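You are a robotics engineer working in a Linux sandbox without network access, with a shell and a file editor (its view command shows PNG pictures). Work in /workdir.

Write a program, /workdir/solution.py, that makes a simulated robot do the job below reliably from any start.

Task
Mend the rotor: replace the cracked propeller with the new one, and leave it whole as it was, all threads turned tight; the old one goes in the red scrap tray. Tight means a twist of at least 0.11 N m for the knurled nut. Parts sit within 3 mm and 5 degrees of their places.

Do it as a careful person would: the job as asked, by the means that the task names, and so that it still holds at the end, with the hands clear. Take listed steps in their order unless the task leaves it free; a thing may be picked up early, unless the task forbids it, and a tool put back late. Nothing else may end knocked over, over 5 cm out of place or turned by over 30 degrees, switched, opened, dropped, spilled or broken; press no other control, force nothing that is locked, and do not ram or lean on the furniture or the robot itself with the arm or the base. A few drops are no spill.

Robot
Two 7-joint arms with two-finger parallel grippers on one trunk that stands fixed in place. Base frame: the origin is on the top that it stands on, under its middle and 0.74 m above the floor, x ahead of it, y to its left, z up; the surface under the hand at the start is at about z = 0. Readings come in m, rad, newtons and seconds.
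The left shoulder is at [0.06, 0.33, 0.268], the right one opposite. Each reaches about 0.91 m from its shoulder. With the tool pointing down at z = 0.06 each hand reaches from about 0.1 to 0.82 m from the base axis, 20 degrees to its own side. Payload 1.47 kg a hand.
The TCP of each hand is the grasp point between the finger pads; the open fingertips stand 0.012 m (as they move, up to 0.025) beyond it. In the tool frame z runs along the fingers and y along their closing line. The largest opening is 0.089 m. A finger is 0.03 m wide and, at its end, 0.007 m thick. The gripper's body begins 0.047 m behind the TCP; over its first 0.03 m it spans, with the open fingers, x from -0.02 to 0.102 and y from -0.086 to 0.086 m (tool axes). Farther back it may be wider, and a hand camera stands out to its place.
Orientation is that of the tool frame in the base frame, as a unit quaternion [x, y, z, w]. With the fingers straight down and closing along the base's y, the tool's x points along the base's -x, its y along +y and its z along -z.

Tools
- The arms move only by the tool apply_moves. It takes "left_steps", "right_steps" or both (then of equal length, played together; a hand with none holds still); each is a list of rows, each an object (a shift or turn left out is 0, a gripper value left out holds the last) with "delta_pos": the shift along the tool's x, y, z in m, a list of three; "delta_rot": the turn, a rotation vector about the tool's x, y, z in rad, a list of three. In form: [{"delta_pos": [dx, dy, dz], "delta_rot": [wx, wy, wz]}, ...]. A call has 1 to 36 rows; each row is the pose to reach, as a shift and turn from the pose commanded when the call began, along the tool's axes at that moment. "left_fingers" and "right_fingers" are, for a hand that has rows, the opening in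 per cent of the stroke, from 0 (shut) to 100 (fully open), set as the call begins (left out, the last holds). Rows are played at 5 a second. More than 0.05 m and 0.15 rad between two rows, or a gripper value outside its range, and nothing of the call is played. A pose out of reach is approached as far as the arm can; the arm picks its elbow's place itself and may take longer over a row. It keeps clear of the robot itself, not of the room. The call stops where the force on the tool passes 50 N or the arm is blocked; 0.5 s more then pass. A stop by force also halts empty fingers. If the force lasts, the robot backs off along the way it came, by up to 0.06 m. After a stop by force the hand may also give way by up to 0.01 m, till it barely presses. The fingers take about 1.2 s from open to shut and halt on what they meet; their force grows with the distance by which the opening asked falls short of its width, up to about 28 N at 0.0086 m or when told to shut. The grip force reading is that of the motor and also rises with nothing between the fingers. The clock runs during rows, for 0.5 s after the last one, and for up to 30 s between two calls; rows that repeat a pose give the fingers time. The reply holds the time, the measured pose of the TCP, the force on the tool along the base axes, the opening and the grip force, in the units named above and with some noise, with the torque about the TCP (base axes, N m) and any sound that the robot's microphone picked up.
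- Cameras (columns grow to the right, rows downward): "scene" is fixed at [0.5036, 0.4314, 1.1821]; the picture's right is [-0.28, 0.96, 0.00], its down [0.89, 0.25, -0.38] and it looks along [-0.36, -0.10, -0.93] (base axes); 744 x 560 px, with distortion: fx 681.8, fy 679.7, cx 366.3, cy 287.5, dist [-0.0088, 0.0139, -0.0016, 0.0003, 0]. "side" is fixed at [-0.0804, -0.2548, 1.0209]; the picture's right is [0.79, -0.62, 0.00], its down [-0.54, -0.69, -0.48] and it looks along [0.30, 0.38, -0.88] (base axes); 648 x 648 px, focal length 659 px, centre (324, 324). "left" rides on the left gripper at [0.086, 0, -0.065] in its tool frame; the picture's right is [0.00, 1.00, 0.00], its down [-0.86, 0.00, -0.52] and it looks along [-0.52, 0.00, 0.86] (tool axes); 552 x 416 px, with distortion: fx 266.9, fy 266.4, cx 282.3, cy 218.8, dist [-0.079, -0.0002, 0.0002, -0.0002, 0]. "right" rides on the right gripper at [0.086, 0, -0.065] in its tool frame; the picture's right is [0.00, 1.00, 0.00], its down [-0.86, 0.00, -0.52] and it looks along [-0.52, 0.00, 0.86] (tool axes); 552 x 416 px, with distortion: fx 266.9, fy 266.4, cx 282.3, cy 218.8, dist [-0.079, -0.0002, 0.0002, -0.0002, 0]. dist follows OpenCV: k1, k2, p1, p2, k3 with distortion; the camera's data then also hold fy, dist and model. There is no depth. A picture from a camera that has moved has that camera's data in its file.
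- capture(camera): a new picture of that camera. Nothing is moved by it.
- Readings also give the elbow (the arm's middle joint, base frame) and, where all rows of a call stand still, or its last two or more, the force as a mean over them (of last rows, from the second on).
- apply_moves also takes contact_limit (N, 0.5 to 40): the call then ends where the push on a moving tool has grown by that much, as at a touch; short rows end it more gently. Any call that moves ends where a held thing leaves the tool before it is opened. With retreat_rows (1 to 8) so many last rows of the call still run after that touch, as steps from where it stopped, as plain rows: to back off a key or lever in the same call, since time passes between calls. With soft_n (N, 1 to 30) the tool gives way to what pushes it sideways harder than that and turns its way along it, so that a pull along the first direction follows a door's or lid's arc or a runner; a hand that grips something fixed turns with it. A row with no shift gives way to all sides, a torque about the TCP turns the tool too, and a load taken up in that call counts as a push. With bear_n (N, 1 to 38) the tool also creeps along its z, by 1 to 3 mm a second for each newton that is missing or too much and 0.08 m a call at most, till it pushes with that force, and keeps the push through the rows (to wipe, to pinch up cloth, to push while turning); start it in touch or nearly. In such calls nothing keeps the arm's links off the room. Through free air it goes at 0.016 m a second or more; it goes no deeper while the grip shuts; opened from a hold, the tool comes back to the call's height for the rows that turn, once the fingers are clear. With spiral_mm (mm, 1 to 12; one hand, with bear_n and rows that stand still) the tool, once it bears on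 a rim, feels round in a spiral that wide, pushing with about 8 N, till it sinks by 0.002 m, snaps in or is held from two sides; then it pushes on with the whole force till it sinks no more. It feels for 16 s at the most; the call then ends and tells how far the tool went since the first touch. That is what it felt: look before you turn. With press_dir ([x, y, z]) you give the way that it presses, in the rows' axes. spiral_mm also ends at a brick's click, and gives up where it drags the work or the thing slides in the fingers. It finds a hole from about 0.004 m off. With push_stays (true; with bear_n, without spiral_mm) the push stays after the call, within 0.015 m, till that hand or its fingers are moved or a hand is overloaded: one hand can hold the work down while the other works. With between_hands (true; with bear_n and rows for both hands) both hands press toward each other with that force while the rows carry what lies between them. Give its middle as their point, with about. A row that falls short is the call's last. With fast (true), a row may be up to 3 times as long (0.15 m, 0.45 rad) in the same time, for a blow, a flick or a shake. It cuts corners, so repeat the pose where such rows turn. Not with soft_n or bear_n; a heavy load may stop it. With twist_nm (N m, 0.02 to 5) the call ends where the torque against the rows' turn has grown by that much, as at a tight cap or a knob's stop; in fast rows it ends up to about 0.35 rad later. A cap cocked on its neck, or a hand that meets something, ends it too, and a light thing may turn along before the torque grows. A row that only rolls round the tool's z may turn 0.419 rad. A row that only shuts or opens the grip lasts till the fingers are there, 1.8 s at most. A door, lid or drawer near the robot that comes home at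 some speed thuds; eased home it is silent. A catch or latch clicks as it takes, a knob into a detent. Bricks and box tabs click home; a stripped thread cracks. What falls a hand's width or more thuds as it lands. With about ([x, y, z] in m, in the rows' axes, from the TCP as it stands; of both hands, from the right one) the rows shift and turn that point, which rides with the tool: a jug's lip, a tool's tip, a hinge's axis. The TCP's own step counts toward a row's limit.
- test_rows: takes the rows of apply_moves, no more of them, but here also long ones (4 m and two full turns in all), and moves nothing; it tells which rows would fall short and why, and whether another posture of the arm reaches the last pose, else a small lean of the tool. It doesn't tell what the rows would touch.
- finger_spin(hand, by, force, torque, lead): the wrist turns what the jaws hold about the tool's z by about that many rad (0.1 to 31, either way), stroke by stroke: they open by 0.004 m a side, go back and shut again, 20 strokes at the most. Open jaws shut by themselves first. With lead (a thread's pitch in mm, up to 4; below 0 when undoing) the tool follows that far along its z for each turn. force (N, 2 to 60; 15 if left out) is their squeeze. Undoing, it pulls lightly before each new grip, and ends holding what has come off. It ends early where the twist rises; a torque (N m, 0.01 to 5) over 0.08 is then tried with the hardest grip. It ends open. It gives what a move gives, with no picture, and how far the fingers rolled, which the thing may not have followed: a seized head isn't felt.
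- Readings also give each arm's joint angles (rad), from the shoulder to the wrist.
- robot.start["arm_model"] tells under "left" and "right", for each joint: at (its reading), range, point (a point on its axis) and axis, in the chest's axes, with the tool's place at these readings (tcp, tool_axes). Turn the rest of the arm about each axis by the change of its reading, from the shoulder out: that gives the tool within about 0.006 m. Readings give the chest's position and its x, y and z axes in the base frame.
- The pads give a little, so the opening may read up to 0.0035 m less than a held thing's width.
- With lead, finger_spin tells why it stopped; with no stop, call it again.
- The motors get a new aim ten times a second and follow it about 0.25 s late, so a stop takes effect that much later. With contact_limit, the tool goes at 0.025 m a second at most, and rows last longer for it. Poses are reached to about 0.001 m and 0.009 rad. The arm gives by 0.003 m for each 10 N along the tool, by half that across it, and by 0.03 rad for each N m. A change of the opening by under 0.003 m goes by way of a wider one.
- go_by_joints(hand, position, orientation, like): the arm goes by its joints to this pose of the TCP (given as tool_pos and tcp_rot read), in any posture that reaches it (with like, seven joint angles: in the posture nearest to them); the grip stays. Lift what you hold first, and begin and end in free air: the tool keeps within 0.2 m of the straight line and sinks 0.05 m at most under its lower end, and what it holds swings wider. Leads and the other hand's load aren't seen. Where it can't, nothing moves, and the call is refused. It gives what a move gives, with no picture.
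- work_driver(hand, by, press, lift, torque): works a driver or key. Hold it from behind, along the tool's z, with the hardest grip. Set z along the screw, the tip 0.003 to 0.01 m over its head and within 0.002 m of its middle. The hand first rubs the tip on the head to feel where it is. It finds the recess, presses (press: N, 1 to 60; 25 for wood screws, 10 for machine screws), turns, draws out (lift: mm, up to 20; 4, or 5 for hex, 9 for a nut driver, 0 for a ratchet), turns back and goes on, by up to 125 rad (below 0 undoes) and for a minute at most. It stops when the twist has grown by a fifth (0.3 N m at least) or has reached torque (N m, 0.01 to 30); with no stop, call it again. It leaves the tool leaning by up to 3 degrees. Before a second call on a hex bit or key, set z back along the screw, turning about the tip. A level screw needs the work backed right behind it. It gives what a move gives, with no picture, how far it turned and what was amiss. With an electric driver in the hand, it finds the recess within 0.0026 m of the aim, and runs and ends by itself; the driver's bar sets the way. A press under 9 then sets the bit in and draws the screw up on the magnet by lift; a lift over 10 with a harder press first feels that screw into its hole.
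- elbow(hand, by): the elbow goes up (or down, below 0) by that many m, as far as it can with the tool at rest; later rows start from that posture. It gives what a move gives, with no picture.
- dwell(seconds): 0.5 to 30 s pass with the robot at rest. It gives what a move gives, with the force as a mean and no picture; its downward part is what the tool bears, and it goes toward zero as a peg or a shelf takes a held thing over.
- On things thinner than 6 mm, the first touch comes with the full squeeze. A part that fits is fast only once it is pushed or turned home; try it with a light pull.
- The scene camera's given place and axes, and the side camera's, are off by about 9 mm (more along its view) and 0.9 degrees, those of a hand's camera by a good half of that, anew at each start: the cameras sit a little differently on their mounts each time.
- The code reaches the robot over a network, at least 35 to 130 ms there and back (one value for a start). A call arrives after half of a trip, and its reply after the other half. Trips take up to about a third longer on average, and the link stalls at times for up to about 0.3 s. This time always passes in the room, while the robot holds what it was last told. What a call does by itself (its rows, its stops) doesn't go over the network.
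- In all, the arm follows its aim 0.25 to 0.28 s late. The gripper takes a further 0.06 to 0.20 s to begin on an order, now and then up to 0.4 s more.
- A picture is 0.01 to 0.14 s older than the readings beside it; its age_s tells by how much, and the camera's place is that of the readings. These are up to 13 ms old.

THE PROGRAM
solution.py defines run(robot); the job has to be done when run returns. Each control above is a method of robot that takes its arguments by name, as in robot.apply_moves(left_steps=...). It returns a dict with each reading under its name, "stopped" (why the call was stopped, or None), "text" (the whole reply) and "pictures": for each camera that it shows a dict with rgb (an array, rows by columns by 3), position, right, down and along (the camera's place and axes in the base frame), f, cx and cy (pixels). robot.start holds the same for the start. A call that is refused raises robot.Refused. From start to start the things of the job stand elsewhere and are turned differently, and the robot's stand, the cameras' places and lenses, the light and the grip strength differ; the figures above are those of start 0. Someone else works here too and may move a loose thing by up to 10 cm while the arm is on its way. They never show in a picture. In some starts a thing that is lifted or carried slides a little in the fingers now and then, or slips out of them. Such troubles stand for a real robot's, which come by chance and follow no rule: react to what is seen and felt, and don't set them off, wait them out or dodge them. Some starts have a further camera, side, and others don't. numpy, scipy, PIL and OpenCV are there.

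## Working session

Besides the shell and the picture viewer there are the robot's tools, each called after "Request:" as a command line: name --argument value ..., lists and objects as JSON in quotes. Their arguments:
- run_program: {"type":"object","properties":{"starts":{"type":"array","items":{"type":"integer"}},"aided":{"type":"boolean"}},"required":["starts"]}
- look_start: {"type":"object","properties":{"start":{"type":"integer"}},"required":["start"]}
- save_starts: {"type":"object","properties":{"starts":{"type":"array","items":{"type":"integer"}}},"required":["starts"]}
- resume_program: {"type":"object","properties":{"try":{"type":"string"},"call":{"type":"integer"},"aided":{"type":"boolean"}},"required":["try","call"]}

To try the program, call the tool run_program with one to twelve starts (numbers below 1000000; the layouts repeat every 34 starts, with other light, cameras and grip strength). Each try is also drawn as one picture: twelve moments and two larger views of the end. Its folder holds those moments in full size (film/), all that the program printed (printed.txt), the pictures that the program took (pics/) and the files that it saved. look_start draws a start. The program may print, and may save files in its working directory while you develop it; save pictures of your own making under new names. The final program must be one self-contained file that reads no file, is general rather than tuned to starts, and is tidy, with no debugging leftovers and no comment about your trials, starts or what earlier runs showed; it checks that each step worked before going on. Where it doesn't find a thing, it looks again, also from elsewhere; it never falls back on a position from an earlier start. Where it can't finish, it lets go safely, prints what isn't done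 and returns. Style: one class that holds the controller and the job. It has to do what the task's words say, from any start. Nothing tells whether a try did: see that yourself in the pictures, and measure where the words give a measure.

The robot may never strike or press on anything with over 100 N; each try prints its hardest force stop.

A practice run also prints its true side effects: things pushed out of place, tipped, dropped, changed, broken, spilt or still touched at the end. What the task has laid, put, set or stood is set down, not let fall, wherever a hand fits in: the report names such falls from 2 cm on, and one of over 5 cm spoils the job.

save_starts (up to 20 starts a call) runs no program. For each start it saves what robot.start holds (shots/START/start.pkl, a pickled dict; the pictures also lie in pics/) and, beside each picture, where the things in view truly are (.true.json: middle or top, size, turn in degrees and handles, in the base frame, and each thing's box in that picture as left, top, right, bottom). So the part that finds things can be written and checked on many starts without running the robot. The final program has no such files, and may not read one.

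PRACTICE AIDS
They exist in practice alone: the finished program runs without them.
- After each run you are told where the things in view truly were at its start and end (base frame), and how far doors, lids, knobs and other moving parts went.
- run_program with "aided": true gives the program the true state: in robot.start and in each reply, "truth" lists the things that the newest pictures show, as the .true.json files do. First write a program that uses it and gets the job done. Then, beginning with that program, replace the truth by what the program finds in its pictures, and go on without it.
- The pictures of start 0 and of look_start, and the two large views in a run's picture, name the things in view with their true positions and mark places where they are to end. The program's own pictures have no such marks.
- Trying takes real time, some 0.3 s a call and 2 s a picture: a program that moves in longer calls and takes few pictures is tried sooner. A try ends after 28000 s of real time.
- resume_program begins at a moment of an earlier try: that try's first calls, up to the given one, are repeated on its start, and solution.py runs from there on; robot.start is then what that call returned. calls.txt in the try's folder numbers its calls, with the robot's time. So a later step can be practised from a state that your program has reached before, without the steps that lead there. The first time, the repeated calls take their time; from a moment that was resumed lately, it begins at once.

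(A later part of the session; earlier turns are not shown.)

```bash
cd /workdir; cat src/b_vision.py; cat src/harness.py
```

```text
class RotorRepair:
    """Sees, moves one arm at a time and does the job."""

    def __init__(self, robot):
        self.robot = robot
        self.state = robot.start
        self.base = {hand: np.array(robot.start['arm_model'][hand]['point'][0][:2])
                     for hand in ('left', 'right')}
        self.aim = {hand: self.measured(hand) for hand in self.base}    # commanded TCP frames
        self.trust = dict.fromkeys(self.base, 10)        # how many readings each aim is worth
        self.mount = {}                                  # corrections of the hand cameras
        self.home = {}                                   # joints to come back to from a rest
        self.hand = self.fitter = self.helper = self.inner = None
        self.rotor = None                                # its place; the yaw runs along the studs
        self.front = None                                # heading from the robot across the blades
        self.places = {}                                 # what lies on the bench, by name
        self.mounted = {OLD, 'plate', *NUTS, 'spinner'}  # what sits on the rotor
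        self.rotor_grips = {}                            # the pose in which each part came off
        self.hub_offset = 0.0                            # how far off its middle a hub is gripped
        self.load = None                                 # name of what the hand holds
        self.lift = 0.0                                  # TCP height over the load's underside
        self.turned = dict.fromkeys(NUTS, 0.0)           # how far each nut has been screwed on
        self.sounds = []
        self.cells = grid(MAP_MIDDLE, MAP_REACH, MAP_CELL)
        self.empty = {z: np.zeros(self.cells.shape[:2], bool) for z in (0.0, 0.06, 0.12)}

    # Pictures

    def look(self, camera=None):
        camera = camera or self.hand
        view = self.develop(camera, self.robot.capture(camera=camera)['pictures'][camera])
        self.chart(view)
        return view

    @staticmethod
    def develop(camera, picture):
        """Split a picture into colour layers, taking the blue bench as the reference colour."""
        red, green, blue = cv2.split(np.log(cv2.GaussianBlur(
            picture['rgb'].astype(np.float32), (0, 0), 0.7) + 6))
        cool, lime, light = blue - red, green - (red + blue) / 2, (red + green + blue) / 3
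        samples = np.stack([cool, lime, light], axis=-1)[::3, ::3][light[::3, ::3] > np.log(50)]
        bench = [np.percentile(samples[:, 0], 88)]
        for _ in range(5):
            bench = np.median(samples[np.abs(samples[:, 0] - bench[0]) < 0.1], axis=0)
        cool, lime, light = cool - bench[0], lime - bench[1], light - bench[2]
        layers = {'light': light,
                  'solid': np.clip(np.abs(cool) / 0.14 - 0.5, 0, 1),
                  'yellow': (cool < -1.1) & (lime > -0.2 * cool),
                  'red': (cool < -0.75) & (lime < 0.2 * cool),
                  'blue': cool > 0.4}
        ground = (np.abs(cool) < 0.12) & (np.abs(lime) < 0.06) & (light > -0.9) | layers['red']
        ground = cv2.morphologyEx(ground.astype(np.uint8), cv2.MORPH_OPEN, np.ones((3, 3)))
        _, patches, sizes, _ = cv2.connectedComponentsWithStats(ground)
        layers['ground'] = ground & (sizes[patches, cv2.CC_STAT_AREA] > 1500)
        return Record(camera=camera, position=np.array(picture['position']),
                      axes=np.array([picture['right'], picture['down'], picture['along']]),
                      focal=np.array([picture['f'], picture.get('fy', picture['f'])]),
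                      centre=np.array([picture['cx'], picture['cy']]),
                      lens=picture.get('dist', np.zeros(5)),
                      layers={name: layer.astype(np.float32) for name, layer in layers.items()})

    def project(self, view, points, z, mount=None):
        """Pixels of the points (x, y) at height z; what is out of sight lands off the picture."""
        mount = self.mount.get(view.camera, np.zeros(6)) if mount is None else mount
        points = np.concatenate([points, np.full_like(points[..., :1], z)], axis=-1)
        rays = ((points - view.position) @ view.axes.T - mount[:3]) \
            @ Rotation.from_rotvec(mount[3:]).as_matrix()
        x, y = np.moveaxis(rays[..., :2] / np.maximum(rays[..., 2:], 1e-3), -1, 0)
        k1, k2, p1, p2, k3 = view.lens
        square = x * x + y * y
        gain = 1 + square * (k1 + square * (k2 + square * k3))
        bent = np.stack([x * gain + 2 * p1 * x * y + p2 * (square + 2 * x * x),
                         y * gain + 2 * p2 * x * y + p1 * (square + 2 * y * y)], axis=-1)
        return np.where(square[..., None] < 2.6, bent * view.focal + view.centre, -99)

    def from_above(self, view, layer, points, z, unseen=0.0):
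        """A layer as it looks on a grid of points at height z."""
        pixels = self.project(view, points, z).astype(np.float32)
        return cv2.remap(view.layers[layer], pixels, None, cv2.INTER_LINEAR, borderValue=unseen)

    def spot(self, view, name, middle, reach):
        """A score of up to 1 for the likeliest place of a thing on the bench, and that place."""
        part = PARTS[name]
        if part is NUT:
            return self.spot_nut(view, name, middle, reach)
        cell = min(part.width / 6, 0.005)
        points = grid(middle, reach + part.length / 2 + 0.03, cell)
        solid, yellow, red, blue = (self.from_above(view, layer, points, part.waist, layer == 'solid')
                                    for layer in ('solid', 'yellow', 'red', 'blue'))
        slim = cv2.morphologyEx(solid, cv2.MORPH_TOPHAT, disc(0.025, cell)) * (1 - yellow) * (1 - blue)
        layers = cv2.merge([{'slim': slim, 'yellow': yellow, 'red': red, 'blue': blue}[part.colour],
                            red if part is TRAY else solid, red])
        boxes = [(round((part.width + more) / cell) | 1, round((part.length + more) / cell) | 1)
                 for more in (-0.3 * part.width, 0.016, 0.044)]
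        areas, half = np.prod(boxes, axis=1), len(points) // 2
        best = (0.0, None)
        for yaw in [0.0] if part.turn is None else np.arange(0, np.pi, 0.017 / part.length):
            turned = cv2.warpAffine(layers, cv2.getRotationMatrix2D((half, half), -np.degrees(yaw), 1),
                                    points.shape[:2])
            body, gap, rim = (cv2.boxFilter(turned, -1, box, normalize=False) for box in boxes)
            score = body[..., 0] / areas[0] - 0.7 * (rim - gap)[..., 1] / (areas[2] - areas[1])
            score *= distance(points, middle) < reach
            if part is PROPELLER:
                score *= (body[..., 2] > 0.05 * areas[0]) == (name == OLD)
            peak = np.unravel_index(np.argmax(score), score.shape)
            if score[peak] > best[0]:
                best = (float(score[peak]),
                        shifted(np.array([*middle[:2], yaw]), *(cell * (np.array(peak) - half))))
        return best

    def spot_nut(self, view, name, middle, reach):
        """A nut is a lone blob where nothing else is known to be; a hole in it makes that sure."""
        cell = 0.002
        points = grid(middle, reach + 0.03, cell)
        solid, yellow, blue = (self.from_above(view, layer, points, NUT.waist, layer == 'solid')
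                               for layer in ('solid', 'yellow', 'blue'))
        rim = ring(0.028, cell)
        score = cv2.blur(solid * (1 - yellow) * (1 - blue), (7, 7)) - 2 * cv2.filter2D(solid, -1, rim / rim.sum())
        known = cv2.dilate(self.heights(name), disc(0.01, MAP_CELL))
        for z in (0.005, 0.05):
            crossing = points + (view.position[:2] - points) * (z - NUT.waist) / (view.position[2] - NUT.waist)
            score *= on_map(known, crossing) < z
        found = [(0.0, None)]
        while score.max() > 0.2 and len(found) < 5 and view.camera in self.base:
            place = np.array([*points[np.unravel_index(np.argmax(score), score.shape)], middle[2]])
            holed = self.measure(view, name, place, slack=0.005) is not None
            found.append((0.6 * float(score.max()) + 0.4 * holed, place))
            score[distance(points, place) < 0.02] = 0
        return max(found, key=lambda entry: entry[0])

    def outline(self, view, part, guess, floor):
        """The exact place of a coloured part near the guess, if all of it shows."""
        cell = min(part.length / 160, 0.001)
        points = grid(guess, part.length / 2 + 0.04, cell)
        mask = self.from_above(view, part.colour, points, floor + part.waist) > 0.5
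        mask = (mask & within(points, guess, part.length + 0.07, part.width + 0.05)).astype(np.uint8)
        cv2.fillPoly(mask, cv2.findContours(mask, cv2.RETR_EXTERNAL, cv2.CHAIN_APPROX_SIMPLE)[0], 1)
        mask = cv2.morphologyEx(mask, cv2.MORPH_OPEN, disc(0.022 if part is SPINNER else 0.003, cell))
        if part is TRAY:                                 # its ends alone: a load hides the middle
            mask[within(points, guess, part.length / 2, 1)] = 0
        if not mask.any():
            return None
        inside = points[mask > 0]
        middle, sides, angle = cv2.minAreaRect((inside - guess[:2]).astype(np.float32))
        if not (0.9 * part.length < max(sides) < 1.1 * part.length + 0.025
                and 0.8 * part.width < min(sides) < 1.1 * part.width + 0.03):
            return None
        if part.turn is None:
            return np.array([*inside.mean(axis=0), guess[2]])
        yaw = np.radians(angle) + (sides[0] < sides[1]) * np.pi / 2
        return np.array([*(guess[:2] + middle), guess[2] + wrap(yaw - guess[2], np.pi)])

    def holes(self, view, middle, reach, z):
        """Small dark holes in a face at height z, as (depth of shade, point), darkest first."""
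        cell = 0.0004
        points = grid(middle, reach + 0.01, cell)
        light = cv2.GaussianBlur(self.from_above(view, 'light', points, z), (0, 0), 0.0008 / cell)
        shade = (cv2.erode(light, ring(0.008, cell)) - light) * (distance(points, middle) < reach + 0.004)
        found = []
        while shade.max() > 0.15 and len(found) < 12:
            peak = np.unravel_index(np.argmax(shade), shade.shape)
            near = distance(points, points[peak]) < 0.007
            found.append((float(shade[peak]), points[near & (shade > 0.4 * shade[peak])].mean(axis=0)))
            shade[near] = 0
        return found

    def hole_pair(self, view, guess, z, slack):
        """The two holes a stud spacing apart that lie near the guess, in order along its yaw."""
        holes = self.holes(view, guess, STUD_OFFSET + slack, z)
        pairs = [(min(a[0], b[0]), np.array([a[1], b[1]])) for a, b in permutations(holes, 2)
                 if abs(distance(a[1], b[1]) - 2 * STUD_OFFSET) < 0.007
                 and abs(wrap(bearing(b[1] - a[1]) - guess[2])) < 0.25]
        return max(pairs, key=lambda pair: pair[0])[1] if pairs else None

    def measure(self, view, name, guess, floor=0.0, slack=0.02):
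        """The exact place of a part whose underside is at that floor, or None."""
        part = PARTS[name]
        if part is PROPELLER:
            pair = self.hole_pair(view, guess, floor + part.height, slack)
            if pair is None:
                return None
            return np.array([*pair.mean(axis=0), guess[2] + wrap(bearing(pair[1] - pair[0]) - guess[2])])
        if part is NUT:
            holes = self.holes(view, guess, slack, floor + part.height)
            return np.array([*holes[0][1], guess[2]]) if holes and holes[0][0] > 0.3 else None
        return self.outline(view, part, guess, floor)

    def spot_rotor(self, view):
        """The rotor by its yellow spinner and the red bands on the cracked blades, and a score."""
        z = SPINNER.seat + SPINNER.waist
        dome, cell = disc(SPINNER.length / 2 - 0.003, MAP_CELL), 0.002
        yellow = self.from_above(view, 'yellow', self.cells, z)
        score = cv2.filter2D(yellow, -1, dome / dome.sum()) - cv2.blur(yellow, (41, 41))
        peak = np.unravel_index(np.argmax(score), score.shape)
        points = grid(self.cells[peak], 0.09, cell)
        bands = points[(self.from_above(view, 'red', points, PROPELLER.seat + 0.008) > 0.5)
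                       & (distance(points, self.cells[peak]) < 0.085)]
        if len(bands) < 20:
            return 0.0, None
        spread = np.exp(2j * bearing(bands - self.cells[peak])).mean()
        return float(score[peak]), np.array([*self.cells[peak], np.angle(spread) / 2])

    def calibrate(self, find, guess, z, offsets, heights, noise):
        """Fit the hand camera's mount and a thing's place to its marks as seen from several poses.

        The marks lie at height z, at the offsets along the thing's yaw; find(view) gives them.
        """
        heading, sightings = self.pose()[3], []
        for height, turn in zip(heights, (-0.9, 0.9, 0.0, -1.0, 1.0)):
            poses = [np.array([*guess[:2], height, heading + turn * share]) for share in (1, 0.6, 0.3)]
            pose = next((pose for pose in poses if self.clearance(pose) > 0 and self.possible([pose])), None)
            if pose is not None:
                self.move(pose, hold=2)
                view = self.look()
                marks = find(view)
                if marks is not None:
                    sightings.append((view, self.project(view, marks, z)))
        if len(sightings) < 3:
            raise RuntimeError('too few clear views to check the hand camera by')

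        def misses(values):
            marks = np.array([shifted(values[6:], offset)[:2] for offset in offsets])
            return np.ravel([(self.project(view, marks, z, values[:6]) - seen) / noise
                             for view, seen in sightings])

        fit = least_squares(lambda values: np.concatenate(
            [misses(values), values[:3] / 0.004, values[3:6] / 0.008, values[8:] - guess[2]]),
            np.concatenate([np.zeros(6), guess]), x_scale=0.01)
        if np.abs(misses(fit.x)).max() > 6:
            raise RuntimeError('the views of the hand camera disagree')
        self.mount[self.hand] = fit.x[:6]
        return fit.x[6:]



# ---- development harness (not part of the final program)
import json as _json, time as _time, traceback as _tb, pickle as _pickle
np.set_printoptions(precision=4, suppress=True, linewidth=250)
_LOG = open('log.txt', 'w', buffering=1)
def _log(*a): print(*a, file=_LOG)
def _f(v):
    if isinstance(v, np.ndarray): return np.array2string(v, threshold=12).replace('\n', '') if v.size <= 12 else f'<{v.shape}>'
    if isinstance(v, float): return f'{v:.4f}'
    if isinstance(v, (list, tuple)): return '[' + ','.join(_f(x) for x in v[:6]) + ']'
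    if isinstance(v, Record): return getattr(v, 'camera', None) or getattr(v, 'colour', '')
    if callable(v): return getattr(v, '__name__', 'fn')
    if isinstance(v, dict): return str(list(v))
    return str(v)
class _Proxy:
    def __init__(s, r):
        s._r = r; s.start = r.start; s.Refused = r.Refused; s.n = 0; s.truth = r.start.get('truth', []); s.t = 0; s.known = []
    def __getattr__(s, name):
        fn = getattr(s._r, name)
        def call(**kw):
            s.n += 1
            try: r = fn(**kw)
            except s.Refused as e:
                _log(f'#{s.n} {name} REFUSED {e}'); raise
            h = kw.get('hand') or ('left' if 'left_steps' in kw else 'right')
            ex = [l[:260] for l in r['text'].split('\n') if not l.startswith(('left_', 'right_', 'chest', 't:', 'hardest', 'stops so', 'left joints allow', 'right joints allow'))]
            ex = [l.replace('the force on the tool changed by as much as was asked; the commanded pose now lies on the row\'s line, as far along as the tool got', 'touch').replace('the commanded pose is now the measured one', 'c=m').replace('stopped in ', '').replace(' (right hand)', '').replace('the right tool went since the first touch', 'went') for l in ex]
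            o = {k.replace('right_fingers', 'f').replace('left_fingers', 'f').replace('contact_limit', 'cl'): round(v, 2) if isinstance(v, float) else v for k, v in kw.items() if not k.endswith('steps') and k not in ('hand', 'orientation', 'like', 'position')}
            if name == 'capture':
                s.truth = r.get('truth', [])
                _log(f'#{s.n} capture {kw["camera"]}')
                now = [(t['name'], str(t.get('centre') or t.get('top')), t.get('yaw'), t.get('tilt')) for t in s.truth]
                new = [x for x in now if x not in s.known]; s.known = [x for x in s.known if x[0] not in [y[0] for y in new] or x[0] == 'knurled nut'][-30:] + new
                if new: _log('   T', *[' '.join(map(str, x)) + ';' for x in new])
            elif name == 'test_rows':
                if 'every row is in reach' not in r['text']: _log(f'#{s.n} test_rows', ex[:2])
            else:
                s.t = r['t']; R = Rotation.from_quat(r[h + '_tcp_rot']).as_matrix()
                _log(f'#{s.n} t={r["t"]:.0f} {name[:5].replace('apply', '')}{h[0].upper()} n={len(kw.get(h + "_steps", []))}', o or '', r[h + '_tool_pos'], f'psi {np.degrees(bearing(R[:, 0])):.1f}', 'F', r[h + '_wrist_force'], 'Mz', r[h + '_moment'][2], 'op', r[h + '_opening'], ex or '')
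            return r
        return call
def _trace(cls, names):
    for name in names:
        def make(fn, name):
            def wrapped(self, *a, **k):
                if name in _ENTER: _log(f'>> {name}', *[_f(x) for x in a])
                try: r = fn(self, *a, **k)
                except Exception as e:
                    if not getattr(e, 'told', 0):
                        e.told = 1; _log(f'!! {name}: {type(e).__name__} {e}')
                    raise
                if name not in _ENTER and not (name in ('spot', 'spot_rotor') and r[0] < 0.4): _log(f'   = {name}', *[_f(x) for x in a], '->', _f(r))
                if name == 'calibrate': _log('   mount', self.mount[self.hand] * 1000)
                if name == 'in_hand': _log('   offset', _f(r @ pointing_down(self.pose()[3])[:2, :2] * 1000), 'lift', _f(self.lift))
                return r
            return wrapped
        if hasattr(cls, name): setattr(cls, name, make(getattr(cls, name), name))
_ENTER = 'survey gauge_rotor make_room take_off gauge_studs scrap fit screw_on pick_up park use search unscrew lift_off start_thread draw_out grasp lower tighten upright inspect'.split()
_trace(RotorRepair, _ENTER + 'measure spot spot_rotor calibrate in_hand free_places reach_nut hole_pair'.split())
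_persist = RotorRepair.persist
def _saving(self, step, *a):
    r = _persist(self, step, *a)
    d = {k: v for k, v in self.__dict__.items() if k not in ('robot', 'cells', 'state')}
    d['start'] = {k: v for k, v in self.robot.start.items() if k != 'pictures'}; d['cams'] = list(self.robot.start['pictures'])
    d.pop('steps', 0); d['_state'] = {k: v for k, v in self.state.items() if k != 'pictures'}
    d['empty'] = {z: np.packbits(e) for z, e in self.empty.items()}
    self.robot.k = getattr(self.robot, '__dict__').get('k', 0) + 1
    _pickle.dump(d, open(f'state{self.robot.k:02d}_{self.robot.n}.pkl', 'wb'))
    if self.robot.k >= STOP_AFTER: raise SystemError('stop')
    return r
RotorRepair.persist = _saving
STOP_AFTER = 99
RESUME = None
def run(robot):
    p = _Proxy(robot); t = _time.time(); c = _time.process_time()
    try:
        if RESUME:
            d = _pickle.load(open(RESUME, 'rb')); k, p.n = map(int, RESUME.split('state')[-1][:-4].split('_')); p.k = k
            p.start = dict(d.pop('start'), pictures=dict.fromkeys(d.pop('cams')))
            job = RotorRepair(p); shape = job.cells.shape[:2]
            d['empty'] = {z: np.unpackbits(e)[:shape[0] * shape[1]].reshape(shape).astype(bool) for z, e in d['empty'].items()}
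            job.__dict__.update(d); job.state = d['_state']; steps = job.steps()[k:]; job.steps = lambda: steps
            job.run()
        else: RotorRepair(p).run()
    except SystemError: pass
    except Exception: print(_tb.format_exc()[-700:]); _log(_tb.format_exc())
    print(f'calls {p.n} sim {p.t:.0f} real {_time.time() - t:.0f} cpu {_time.process_time() - c:.0f}')
```

```bash
cd /workdir; cat dev/why.sh dev/ed.py dev/runlog.py dev/base.py dev/lay.py dev/last.sh; ls runs | tail -15; python3 dev/lay.py
```

```text
#!/bin/bash
# why.sh run start [nth=1] [before=12] [after=0]
f=/workdir/runs/$1_start$2/log.txt
n=$(grep -n '^!!' $f | sed -n "${3:-1}p" | cut -d: -f1)
sed -n "$((n-${4:-12})),$((n+${5:-0}))p" $f | sed 's/hand would fall short: //; s/another posture of the arm reaches the last pose/OTHER/; s/no clear posture reaches the last pose from here/NONE/' | cut -c1-${W:-200}
import re
def sub(f,a,b):
    f='/workdir/src/'+f; s=open(f).read(); assert s.count(a)==1,(f,a,s.count(a)); open(f,'w').write(s.replace(a,b))
def method(f,name,new):
    """replace a whole method"""
    f='/workdir/src/'+f; s=open(f).read()
    m=re.search(r'(    @staticmethod\n)?    def '+name+r'\(.*?(?=\n\n    (def|@|#) |\n\n    @|\n\n\n|\Z)',s,re.S); assert m,name
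    rest=s[m.end():]
    if not new.strip(): rest=rest[2:]
    open(f,'w').write(s[:m.start()]+new.strip('\n')+(rest if rest else '\n\n'))
"""captures of a run with the true places known at that time"""
import re,glob,json,numpy as np,sys
sys.path.insert(0,'/workdir/dev'); sys.path.insert(0,'/workdir')
from data import load
def captures(d):
    fs=[f for f in sorted(glob.glob(d+'/pics/*.png'),key=lambda f:int(f.split('/')[-1].split('_')[0])) if not f.split('/')[-1].startswith('000')]
    L=open(d+'/log.txt').read().split('\n'); out=[]; step=''; mount={}; hand='right'
    for i,l in enumerate(L):
        if l.startswith('>>'): step=l
        m=re.match(r'#(\d+) capture (\w+)',l)
        if m:
            hand=m.group(2); after=[]
            for k in L[i+1:]:
                if not k.startswith('   '): break
                after.append(k)
            out.append(dict(call=int(m.group(1)),cam=hand,step=step,after=after,mount=dict(mount),line=i))
        if l.startswith('   mount'): mount[hand]=np.array(l.split('[')[1].strip(' ]').split(),float)/1000
    assert len(out)==len(fs),(len(out),len(fs))
    for o,f in zip(out,fs): o['file']=f
    return out
def job(d,k=None):
    import pickle,solution as S
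    f=sorted(glob.glob(d+'/state*.pkl'))[-1 if k is None else k-1]; st=pickle.load(open(f,'rb'))
    class R: start=dict(st.pop('start'),pictures=dict.fromkeys(st.pop('cams')))
    j=S.RotorRepair(R); sh=j.cells.shape[:2]
    st['empty']={z:np.unpackbits(e)[:sh[0]*sh[1]].reshape(sh).astype(bool) for z,e in st['empty'].items()}
    j.__dict__.update(st); j.state=st['_state']; return j
import numpy as np, time, cv2, pickle
from scipy.spatial.transform import Rotation as Rot
np.set_printoptions(precision=4,suppress=True,linewidth=200)
def down(yaw,tilt=0.0):
    return Rot.from_euler('z',yaw).as_matrix()@np.diag([-1.,1,-1])@Rot.from_euler('y',tilt).as_matrix()
class B:
    def __init__(s,robot):
        s.r=robot; s.last=robot.start
    def pose(s,h):
        return np.array(s.last[h+'_tool_pos']),Rot.from_quat(s.last[h+'_tcp_rot']).as_matrix()
    def yaw(s,h):
        R=s.pose(h)[1]; return np.degrees(np.arctan2(-R[1,0],-R[0,0]))
    def rows(s,h,p,R,step=0.04,rstep=0.13,hold=0):
        p0,R0=s.pose(h)
        if R is None: R=R0
        d=R0.T@(np.array(p)-p0); w=Rot.from_matrix(R0.T@R).as_rotvec()
        n=int(max(1,np.ceil(np.linalg.norm(d)/step),np.ceil(np.linalg.norm(w)/rstep)))
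        rows=[{'delta_pos':(d*k/n).tolist(),'delta_rot':(w*k/n).tolist()} for k in range(1,n+1)]
        return rows+[rows[-1]]*hold
    def call(s,name,verbose=True,**kw):
        t=time.time()
        r=getattr(s.r,name)(**kw)
        if 'left_tool_pos' in r: s.last=r
        h=kw.get('hand') or ('left' if 'left_steps' in kw else 'right')
        if verbose:
            ex=[l[:100] if l.startswith("stopped in row") else l for l in r["text"].split("\n") if not l.startswith(("hardest","stops so",'left_','right_','chest','t:','left joints','right joints'))]
            print(name,{k:v for k,v in kw.items() if not k.endswith('steps')},'t',r.get('t'),[r.get(h+k) for k in('_tool_pos','_wrist_force','_moment','_opening','_gripper_force')],'yaw %.1f'%s.yaw(h),ex,'%.1fs'%(time.time()-t))
        return r
    def move(s,h,p,R=None,f=None,step=0.04,rstep=0.13,hold=0,**kw):
        rows=s.rows(h,p,R,step,rstep,hold)
        while len(rows)>36:
            s.call('apply_moves',**{h+'_steps':rows[:30]})
            rows=s.rows(h,p,R,step,rstep,hold)
        if f is not None: kw[h+'_fingers']=f
        return s.call('apply_moves',**{h+'_steps':rows},**kw)
    def grip(s,h,f,n=1):
        return s.call('apply_moves',**{h+'_steps':[{}]*n,h+'_fingers':f})
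    def cap(s,c):
        r=s.call('capture',verbose=False,camera=c); s.truth=r.get('truth',[]); return r['pictures'][c]
class Arm:
    def __init__(s,start,h):
        m=start['arm_model'][h]
        C=np.array(start['chest axes']).T; c=np.array(start['chest position'])
        s.at=np.array(m['at']); s.range=np.array(m['range'])
        s.pt=np.array(m['point'])@C.T+c; s.ax=np.array(m['axis'])@C.T
        s.ax/=np.linalg.norm(s.ax,axis=1)[:,None]
        s.tcp=C@np.array(m['tcp'])+c; s.R=C@np.array(m['tool_axes']).T
    def fk(s,q):
        R=np.eye(3); t=np.zeros(3); P=[];A=[]
        for i in range(7):
            p=R@s.pt[i]+t; a=R@s.ax[i]; P.append(p);A.append(a)
            Q=Rot.from_rotvec(a*(q[i]-s.at[i])).as_matrix()
            R=Q@R; t=Q@(t-p)+p
        return R@s.tcp+t,R@s.R,np.array(P),np.array(A)
    def ik(s,p,R,q0,fixed=(),it=200):
        q=np.array(q0,float); free=[i for i in range(7) if i not in fixed]
        for _ in range(it):
            t,Q,P,A=s.fk(q)
            e=np.r_[p-t,0.3*Rot.from_matrix(R@Q.T).as_rotvec()]
            if np.linalg.norm(e)<1e-5: break
            J=np.vstack([np.cross(A,t-P).T,0.3*A.T])[:,free]
            d=J.T@np.linalg.solve(J@J.T+1e-4*np.eye(6),e)
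            q[free]+=d*min(1,0.3/np.abs(d).max())
            q=np.clip(q,s.range[:,0],s.range[:,1])
        return q,np.linalg.norm(e)
def quat(R): return Rot.from_matrix(R).as_quat().tolist()
def park(b):
    L=Arm(b.r.start,'left'); q=np.array([0.5,-0.6,-1.6,1.5,0,1.3,0.]); p,R,P,A=L.fk(q)
    b.call('go_by_joints',verbose=False,hand='left',position=p.tolist(),orientation=quat(R),like=q.tolist())
def tr(b,name):
    return [(t['name'],t.get('centre'),t['size'],t['yaw'],t.get('tilt')) for t in b.truth if name in t['name']]
def mv(b,p,yaw=None,f=None,step=0.04,hold=3,h='right',**kw):
    return b.move(h,p,None if yaw is None else down(np.radians(yaw)),f=f,step=step,hold=hold,**kw)
def roll(b,deg,f=None,pre=0,dz=0.0,post=0,h='right',**kw):
    n=int(np.ceil(abs(np.radians(deg))/0.41))
    rows=[{}]*pre+[{'delta_rot':[0,0,-np.radians(deg)*k/n],'delta_pos':[0,0,-dz*k/n]} for k in range(1,n+1)]
    rows+=[rows[-1]]*post
    if f is not None: kw[h+'_fingers']=f
    return b.call('apply_moves',**{h+'_steps':rows},**kw)
def pull_free(b,h='right'):
    r=b.call('apply_moves',right_steps=[{'delta_pos':[0,0,-0.0015*k]} for k in range(1,5)],contact_limit=5)
    return r['stopped'] is None
def unscrew(b,xy,first_test,y0=-240,span=140):
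    for i in range(25):
        b.call('apply_moves',verbose=False,right_steps=[{}]*4+[{'delta_rot':[0,0,-np.radians(span)*k/6]} for k in range(1,7)],right_fingers=0)
        if i>=first_test:
            if pull_free(b): return
        p,R=b.pose('right'); d=R.T@(np.array([*xy,0.1015])-p)
        b.call('apply_moves',verbose=False,right_steps=[{}]*3+[{'delta_pos':(d*k/6).tolist(),'delta_rot':[0,0,np.radians(span)*k/6]} for k in range(1,7)],right_fingers=34)
def setdown(b,xy,yaw,z,f):
    p=b.pose('right')[0]
    mv(b,[p[0],p[1],0.14],hold=0)
    mv(b,[*xy,0.14],yaw,hold=0)
    mv(b,[*xy,z+0.01],yaw)
    mv(b,[*xy,z-0.01],yaw,step=0.002,hold=0,contact_limit=3)
    b.cap('right')
    b.grip('right',f)
    mv(b,[*xy,z+0.04],yaw)
    b.cap('right')
    mv(b,[*xy,0.14],yaw,hold=0)
class C(B):
    """tracks the commanded pose"""
    def __init__(s,robot):
        B.__init__(s,robot); s.cmd={h:B.pose(s,h) for h in('left','right')}
    def meas(s,h): return B.pose(s,h)
    def pose(s,h): return s.cmd[h]
    def yaw(s,h):
        R=s.meas(h)[1]; return np.degrees(np.arctan2(-R[1,0],-R[0,0]))
    def call(s,name,verbose=True,**kw):
        r=B.call(s,name,verbose,**kw)
        for h in('left','right'):
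            if name=='apply_moves' and h+'_steps' in kw:
                if r['stopped'] or 'bear_n' in kw or 'soft_n' in kw or 'out of reach' in r['text']: s.cmd[h]=s.meas(h)
                else:
                    p,R=s.cmd[h]; w=kw[h+'_steps'][-1]
                    s.cmd[h]=(p+R@np.array(w.get('delta_pos',[0,0,0])),R@Rot.from_rotvec(w.get('delta_rot',[0,0,0])).as_matrix())
            elif name in('finger_spin','go_by_joints') and kw['hand']==h: s.cmd[h]=s.meas(h)
        return r
def settle(b,p,h='right',n=3,tol=0.0004,gain=1.0):
    p=np.array(p,float)
    for i in range(n):
        e=p-b.meas(h)[0]
        if np.linalg.norm(e[:2])<tol and abs(e[2])<0.001: break
        b.move(h,b.cmd[h][0]+gain*e,hold=1)
def settle2(b,p,h='right',n=3,tol=0.0006):
    p=np.array(p,float)
    for i in range(n):
        e=p-B.pose(b,h)[0]
        if np.linalg.norm(e[:2])<tol and abs(e[2])<0.001: break
        b.call('apply_moves',verbose=False,**{h+'_steps':[{'delta_pos':(B.pose(b,h)[1].T@e).tolist()}]*2})
def mz(b,n=6,h='right'):
    return np.mean([b.call('apply_moves',verbose=False,**{h+'_steps':[{}]})[h+'_moment'] for i in range(n)],0)
import json,glob,pickle,numpy as np
def layout(n):
    T={}
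    for f in glob.glob(f'/workdir/shots/{n}/pics/*.true.json'):
        for t in json.load(open(f))['things']: T.setdefault(t['name'],t)
    return T
def start(n): return pickle.load(open(f'/workdir/shots/{n}/start.pkl','rb'))
if __name__=='__main__':
    for n in range(34):
        T=layout(n); s=start(n)
        g=lambda k,kk='centre':(np.array(T[k][kk][:2]),T[k]['yaw']) if k in T else (np.array([np.nan]*2),np.nan)
        r,ry=g('cracked propeller'); p,py=g('new propeller'); t,ty=g('red scrap tray','top'); l,ly=g('rotor leaflet')
        d=p-[0.06,-0.33]
        print(n,'rot',r,ry,'new',p,py,'r=%.2f az=%.0f'%(np.hypot(*d),np.degrees(np.arctan2(d[1],d[0]))),'tray',t,ty,'leaf',np.round(l-r,3),ly,list(s['pictures']),'R',np.round(s['right_tool_pos'],2),'L',np.round(s['left_tool_pos'],2))
#!/bin/bash
# last.sh [glob] [cols] [w]
cd /workdir; d=$(ls -d runs/* | tail -1); echo $d
cd dev; python3 -c "
from sheet import *
import glob,os
fs=[f for f in sorted(glob.glob('../$d/pics/${1:-*}.png')) if '/000_' not in f]
if fs: sheet(fs,'/tmp/a.png',${2:-3},${3:-552},[os.path.basename(f)[:-4] for f in fs])"
036_start33
036_start4
036_start5
037_start10
037_start15
037_start16
037_start19
037_start2
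037_start23
037_start26
037_start29
037_start3
037_start33
037_start4
037_start6
0 rot [0.195 0.25 ] -90.0 new [ 0.201 -0.092] 48.0 r=0.28 az=59 tray [0.154 0.679] -88.0 leaf [0.273 0.052] -70.0 ['scene', 'right', 'left', 'side'] R [0.46 0.01 0.31] L [0.36 0.43 0.35]
1 rot [0.245 0.3  ] -90.0 new [ 0.172 -0.106] -67.0 r=0.25 az=63 tray [0.173 0.689] -71.0 leaf [0.251 0.086] -80.0 ['scene', 'right', 'left', 'side'] R [0.39 0.06 0.3 ] L [0.37 0.44 0.4 ]
2 rot [0.245 0.3  ] -90.0 new [ 0.307 -0.076] -96.0 r=0.35 az=46 tray [0.284 0.694] -76.0 leaf [ 0.283 -0.081] -82.0 ['scene', 'right', 'left', 'side'] R [0.39 0.06 0.31] L [0.35 0.46 0.39]
3 rot [0.245 0.25 ] -90.0 new [ 0.273 -0.001] -111.0 r=0.39 az=57 tray [0.146 0.59 ] -88.0 leaf [ 0.323 -0.084] -102.0 ['scene', 'right', 'left', 'side'] R [0.46 0.03 0.33] L [0.4  0.42 0.3 ]
4 rot [0.245 0.3  ] -90.0 new [ 0.258 -0.077] 128.0 r=0.32 az=52 tray [0.157 0.689] -99.0 leaf [0.257 0.035] -103.0 ['scene', 'right', 'left', 'side'] R [0.39 0.07 0.33] L [0.36 0.52 0.4 ]
5 rot [0.245 0.3  ] -90.0 new [ 0.211 -0.042] 35.0 r=0.33 az=62 tray [0.264 0.691] -98.0 leaf [0.256 0.062] -91.0 ['scene', 'right', 'left', 'side'] R [0.5  0.03 0.31] L [0.37 0.48 0.33]
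6 rot [0.245 0.3  ] -90.0 new [ 0.202 -0.089] -111.0 r=0.28 az=59 tray [0.168 0.695] -92.0 leaf [0.242 0.066] -78.0 ['scene', 'right', 'left', 'side'] R [0.39 0.07 0.34] L [0.42 0.49 0.32]
7 rot [ 0.195 -0.15 ] -90.0 new [ 0.13  -0.583] 78.0 r=0.26 az=-75 tray [0.217 0.252] -99.0 leaf [ 0.311 -0.025] -98.0 ['scene', 'right', 'left', 'side'] R [ 0.39 -0.51  0.3 ] L [ 0.32 -0.05  0.4 ]
8 rot [0.245 0.3  ] -90.0 new [ 0.243 -0.012] -175.0 r=0.37 az=60 tray [0.281 0.692] -103.0 leaf [0.307 0.008] -79.0 ['scene', 'right', 'left', 'side'] R [0.46 0.02 0.34] L [0.41 0.46 0.39]
9 rot [ 0.315 -0.251] -45.0 new [ 0.401 -0.539] -13.0 r=0.40 az=-32 tray [0.16  0.061] -46.0 leaf [0.258 0.112] -45.0 ['scene', 'right', 'left', 'side'] R [ 0.4  -0.43  0.32] L [ 0.38 -0.08  0.3 ]
10 rot [0.245 0.3  ] -90.0 new [0.197 0.189] -12.0 r=0.54 az=75 tray [0.315 0.738] -109.0 leaf [ 0.303 -0.061] -100.0 ['scene', 'right', 'left', 'side'] R [0.39 0.   0.4 ] L [0.3  0.43 0.4 ]
11 rot [0.245 0.3  ] -90.0 new [ 0.333 -0.148] -95.0 r=0.33 az=34 tray [0.268 0.69 ] -83.0 leaf [ 0.262 -0.03 ] -84.0 ['scene', 'right', 'left', 'side'] R [0.39 0.04 0.34] L [0.36 0.38 0.35]
12 rot [0.245 0.2  ] -90.0 new [ 0.266 -0.057] 60.0 r=0.34 az=53 tray [0.178 0.613] -111.0 leaf [0.27  0.029] -80.0 ['scene', 'right', 'left', 'side'] R [0.46 0.03 0.35] L [0.38 0.42 0.31]
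13 rot [0.245 0.25 ] -90.0 new [0.23  0.022] -11.0 r=0.39 az=64 tray [0.3   0.634] -82.0 leaf [ 0.321 -0.063] -90.0 ['scene', 'right', 'left', 'side'] R [0.46 0.02 0.36] L [0.38 0.53 0.37]
14 rot [0.245 0.25 ] -90.0 new [ 0.339 -0.09 ] 79.0 r=0.37 az=41 tray [0.159 0.664] -79.0 leaf [ 0.327 -0.026] -102.0 ['scene', 'right', 'left', 'side'] R [0.39 0.06 0.36] L [0.39 0.51 0.37]
15 rot [0.195 0.3  ] -90.0 new [ 0.262 -0.096] -173.0 r=0.31 az=49 tray [0.252 0.675] -84.0 leaf [ 0.332 -0.006] -102.0 ['scene', 'right', 'left', 'side'] R [0.39 0.05 0.36] L [0.19 0.71 0.39]
16 rot [0.245 0.3  ] -90.0 new [ 0.284 -0.175] 132.0 r=0.27 az=35 tray [0.173 0.722] -85.0 leaf [ 0.281 -0.02 ] -89.0 ['scene', 'right', 'left', 'side'] R [0.39 0.05 0.35] L [0.36 0.49 0.37]
17 rot [0.195 0.25 ] -90.0 new [ 0.211 -0.016] -98.0 r=0.35 az=64 tray [0.247 0.674] -93.0 leaf [0.334 0.076] -79.0 ['scene', 'right', 'left', 'side'] R [0.39 0.07 0.34] L [0.37 0.44 0.35]
18 rot [0.195 0.25 ] -90.0 new [ 0.254 -0.045] -175.0 r=0.34 az=56 tray [0.276 0.665] -72.0 leaf [ 0.325 -0.031] -85.0 ['scene', 'right', 'left', 'side'] R [0.39 0.05 0.3 ] L [0.38 0.42 0.33]
19 rot [0.245 0.3  ] -90.0 new [0.251 0.155] -32.0 r=0.52 az=69 tray [0.261 0.738] -71.0 leaf [0.325 0.097] -87.0 ['scene', 'right', 'left', 'side'] R [0.39 0.06 0.32] L [0.36 0.53 0.31]
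20 rot [0.195 0.25 ] -90.0 new [ 0.196 -0.049] -129.0 r=0.31 az=64 tray [0.133 0.654] -101.0 leaf [0.314 0.097] -99.0 ['scene', 'right', 'left', 'side'] R [0.32 0.03 0.38] L [0.41 0.45 0.3 ]
21 rot [0.195 0.3  ] -90.0 new [ 0.246 -0.031] -178.0 r=0.35 az=58 tray [0.176 0.712] -93.0 leaf [0.277 0.041] -89.0 ['scene', 'right', 'left', 'side'] R [0.39 0.07 0.32] L [0.19 0.71 0.31]
22 rot [0.245 0.3  ] -90.0 new [0.189 0.003] 111.0 r=0.36 az=69 tray [0.234 0.733] -91.0 leaf [0.264 0.011] -91.0 ['scene', 'right', 'left', 'side'] R [0.39 0.07 0.35] L [0.37 0.55 0.38]
23 rot [0.195 0.3  ] -90.0 new [ 0.189 -0.141] 95.0 r=0.23 az=56 tray [0.234 0.686] -79.0 leaf [nan nan] nan ['scene', 'right', 'left', 'side'] R [0.31 0.06 0.4 ] L [0.19 0.71 0.31]
24 rot [0.245 0.3  ] -90.0 new [0.186 0.016] -49.0 r=0.37 az=70 tray [0.221 0.693] -108.0 leaf [0.287 0.086] -88.0 ['scene', 'right', 'left', 'side'] R [0.39 0.07 0.33] L [0.4  0.42 0.32]
25 rot [0.195 0.25 ] -90.0 new [0.228 0.038] -136.0 r=0.40 az=65 tray [0.122 0.675] -74.0 leaf [ 0.334 -0.029] -98.0 ['scene', 'right', 'left', 'side'] R [0.39 0.03 0.3 ] L [0.34 0.37 0.4 ]
26 rot [0.245 0.3  ] -90.0 new [ 0.217 -0.156] 2.0 r=0.23 az=48 tray [0.267 0.721] -85.0 leaf [0.335 0.002] -105.0 ['scene', 'right', 'left', 'side'] R [0.38 0.07 0.34] L [0.31 0.34 0.4 ]
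27 rot [ 0.195 -0.15 ] -90.0 new [ 0.262 -0.384] -71.0 r=0.21 az=-15 tray [0.223 0.24 ] -102.0 leaf [ 0.299 -0.101] -86.0 ['scene', 'right', 'left', 'side'] R [ 0.36 -0.39  0.34] L [ 0.32 -0.03  0.37]
28 rot [0.195 0.25 ] -90.0 new [ 0.23  -0.142] 49.0 r=0.25 az=48 tray [0.147 0.643] -87.0 leaf [0.338 0.053] -76.0 ['scene', 'right', 'left', 'side'] R [0.46 0.01 0.34] L [0.37 0.45 0.32]
29 rot [0.245 0.3  ] -90.0 new [0.347 0.176] -86.0 r=0.58 az=60 tray [0.186 0.706] -86.0 leaf [0.301 0.016] -100.0 ['scene', 'right', 'left', 'side'] R [0.39 0.02 0.39] L [0.38 0.46 0.4 ]
30 rot [0.195 0.25 ] -90.0 new [ 0.322 -0.032] 174.0 r=0.40 az=49 tray [0.154 0.667] -97.0 leaf [0.252 0.12 ] -85.0 ['scene', 'right', 'left', 'side'] R [0.39 0.01 0.39] L [0.4  0.53 0.38]
31 rot [0.195 0.25 ] -90.0 new [0.175 0.025] -81.0 r=0.37 az=72 tray [0.13  0.662] -93.0 leaf [0.319 0.072] -76.0 ['scene', 'right', 'left', 'side'] R [0.32 0.06 0.4 ] L [0.41 0.5  0.29]
32 rot [0.245 0.3  ] -90.0 new [0.148 0.012] -73.0 r=0.35 az=76 tray [0.283 0.73 ] -100.0 leaf [0.293 0.017] -105.0 ['scene', 'right', 'left', 'side'] R [0.31 0.06 0.4 ] L [0.43 0.44 0.35]
33 rot [0.195 0.25 ] -90.0 new [0.294 0.077] -90.0 r=0.47 az=60 tray [0.235 0.648] -88.0 leaf [0.285 0.135] -106.0 ['scene', 'right', 'left', 'side'] R [0.39 0.04 0.36] L [0.38 0.47 0.36]
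```

```bash
cd /workdir; grep -n '^!!' runs/037_start{2,19,16,29}/log.txt | cut -c1-160; echo; W=230 dev/why.sh 037 19 2 14 3
```

```text
runs/037_start2/log.txt:260:!! grasp: RuntimeError the fingers did not shut on the plate
runs/037_start2/log.txt:467:!! pick_up: RuntimeError the arm was stopped on its way
runs/037_start2/log.txt:473:!! pick_up: RuntimeError the arm was stopped on its way
runs/037_start2/log.txt:479:!! pick_up: RuntimeError the arm was stopped on its way
runs/037_start2/log.txt:485:!! pick_up: RuntimeError the arm was stopped on its way
runs/037_start19/log.txt:415:!! pick_up: RuntimeError the plate has moved
runs/037_start19/log.txt:422:!! pick_up: RuntimeError the arm was stopped on its way
runs/037_start19/log.txt:428:!! pick_up: RuntimeError the arm was stopped on its way
runs/037_start19/log.txt:434:!! pick_up: RuntimeError the arm was stopped on its way
runs/037_start16/log.txt:354:!! lower: RuntimeError the cracked propeller did not come to rest at the right height
runs/037_start16/log.txt:374:!! lower: RuntimeError the cracked propeller did not come to rest at the right height
runs/037_start16/log.txt:377:!! scrap: RuntimeError the cracked propeller slipped out of the fingers
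runs/037_start16/log.txt:512:!! pick_up: RuntimeError the arm was stopped on its way
runs/037_start29/log.txt:339:!! pick_up: RuntimeError the cracked propeller slipped out of the fingers

   = measure right plate [ 0.3801 -0.0198 -2.3623] -> [ 0.3815 -0.021  -2.3634]
#326 t=615 R n=5 {'cl': 5} [0.3809, -0.0227, 0.0626] psi 134.7 F [-0.8, 0.4, 0.0] Mz 0.0 op 0.0801 
#327 capture right
   T clamp plate [0.321, -0.055, 0.004] -138.0 0;
   = measure right plate [ 0.3815 -0.021  -2.3634] -> None
   = spot right plate [ 0.3815 -0.021  -2.3634] 0.1300 -> [0.9632,[ 0.3197 -0.0557  0.7969]]
   = measure right plate [ 0.3197 -0.0557 -2.3447] -> [ 0.3201 -0.0565 -2.4127]
!! pick_up: RuntimeError the plate has moved
>> fit plate
>> use right
>> pick_up plate
#328 t=616 R n=3  [0.3819, -0.0216, 0.168] psi 134.7 F [-0.3, 0.2, -0.5] Mz -0.01 op 0.0801 
#329 t=618 R n=5 {'f': 89.89} [0.382, -0.0219, 0.1679] psi 134.7 F [-0.3, 0.3, 0.3] Mz -0.01 op 0.0801 
#331 t=621 R n=4  [0.336, -0.0434, 0.171] psi 133.2 F [0.1, 0.2, -1.1] Mz 0.01 op 0.0801 ['the right forearm leant on something, up to 83 N', 'row 3: the arm was blocked (forearm on something outside); c=m']
!! pick_up: RuntimeError the arm was stopped on its way
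>> fit plate
>> use right
>> pick_up plate
```

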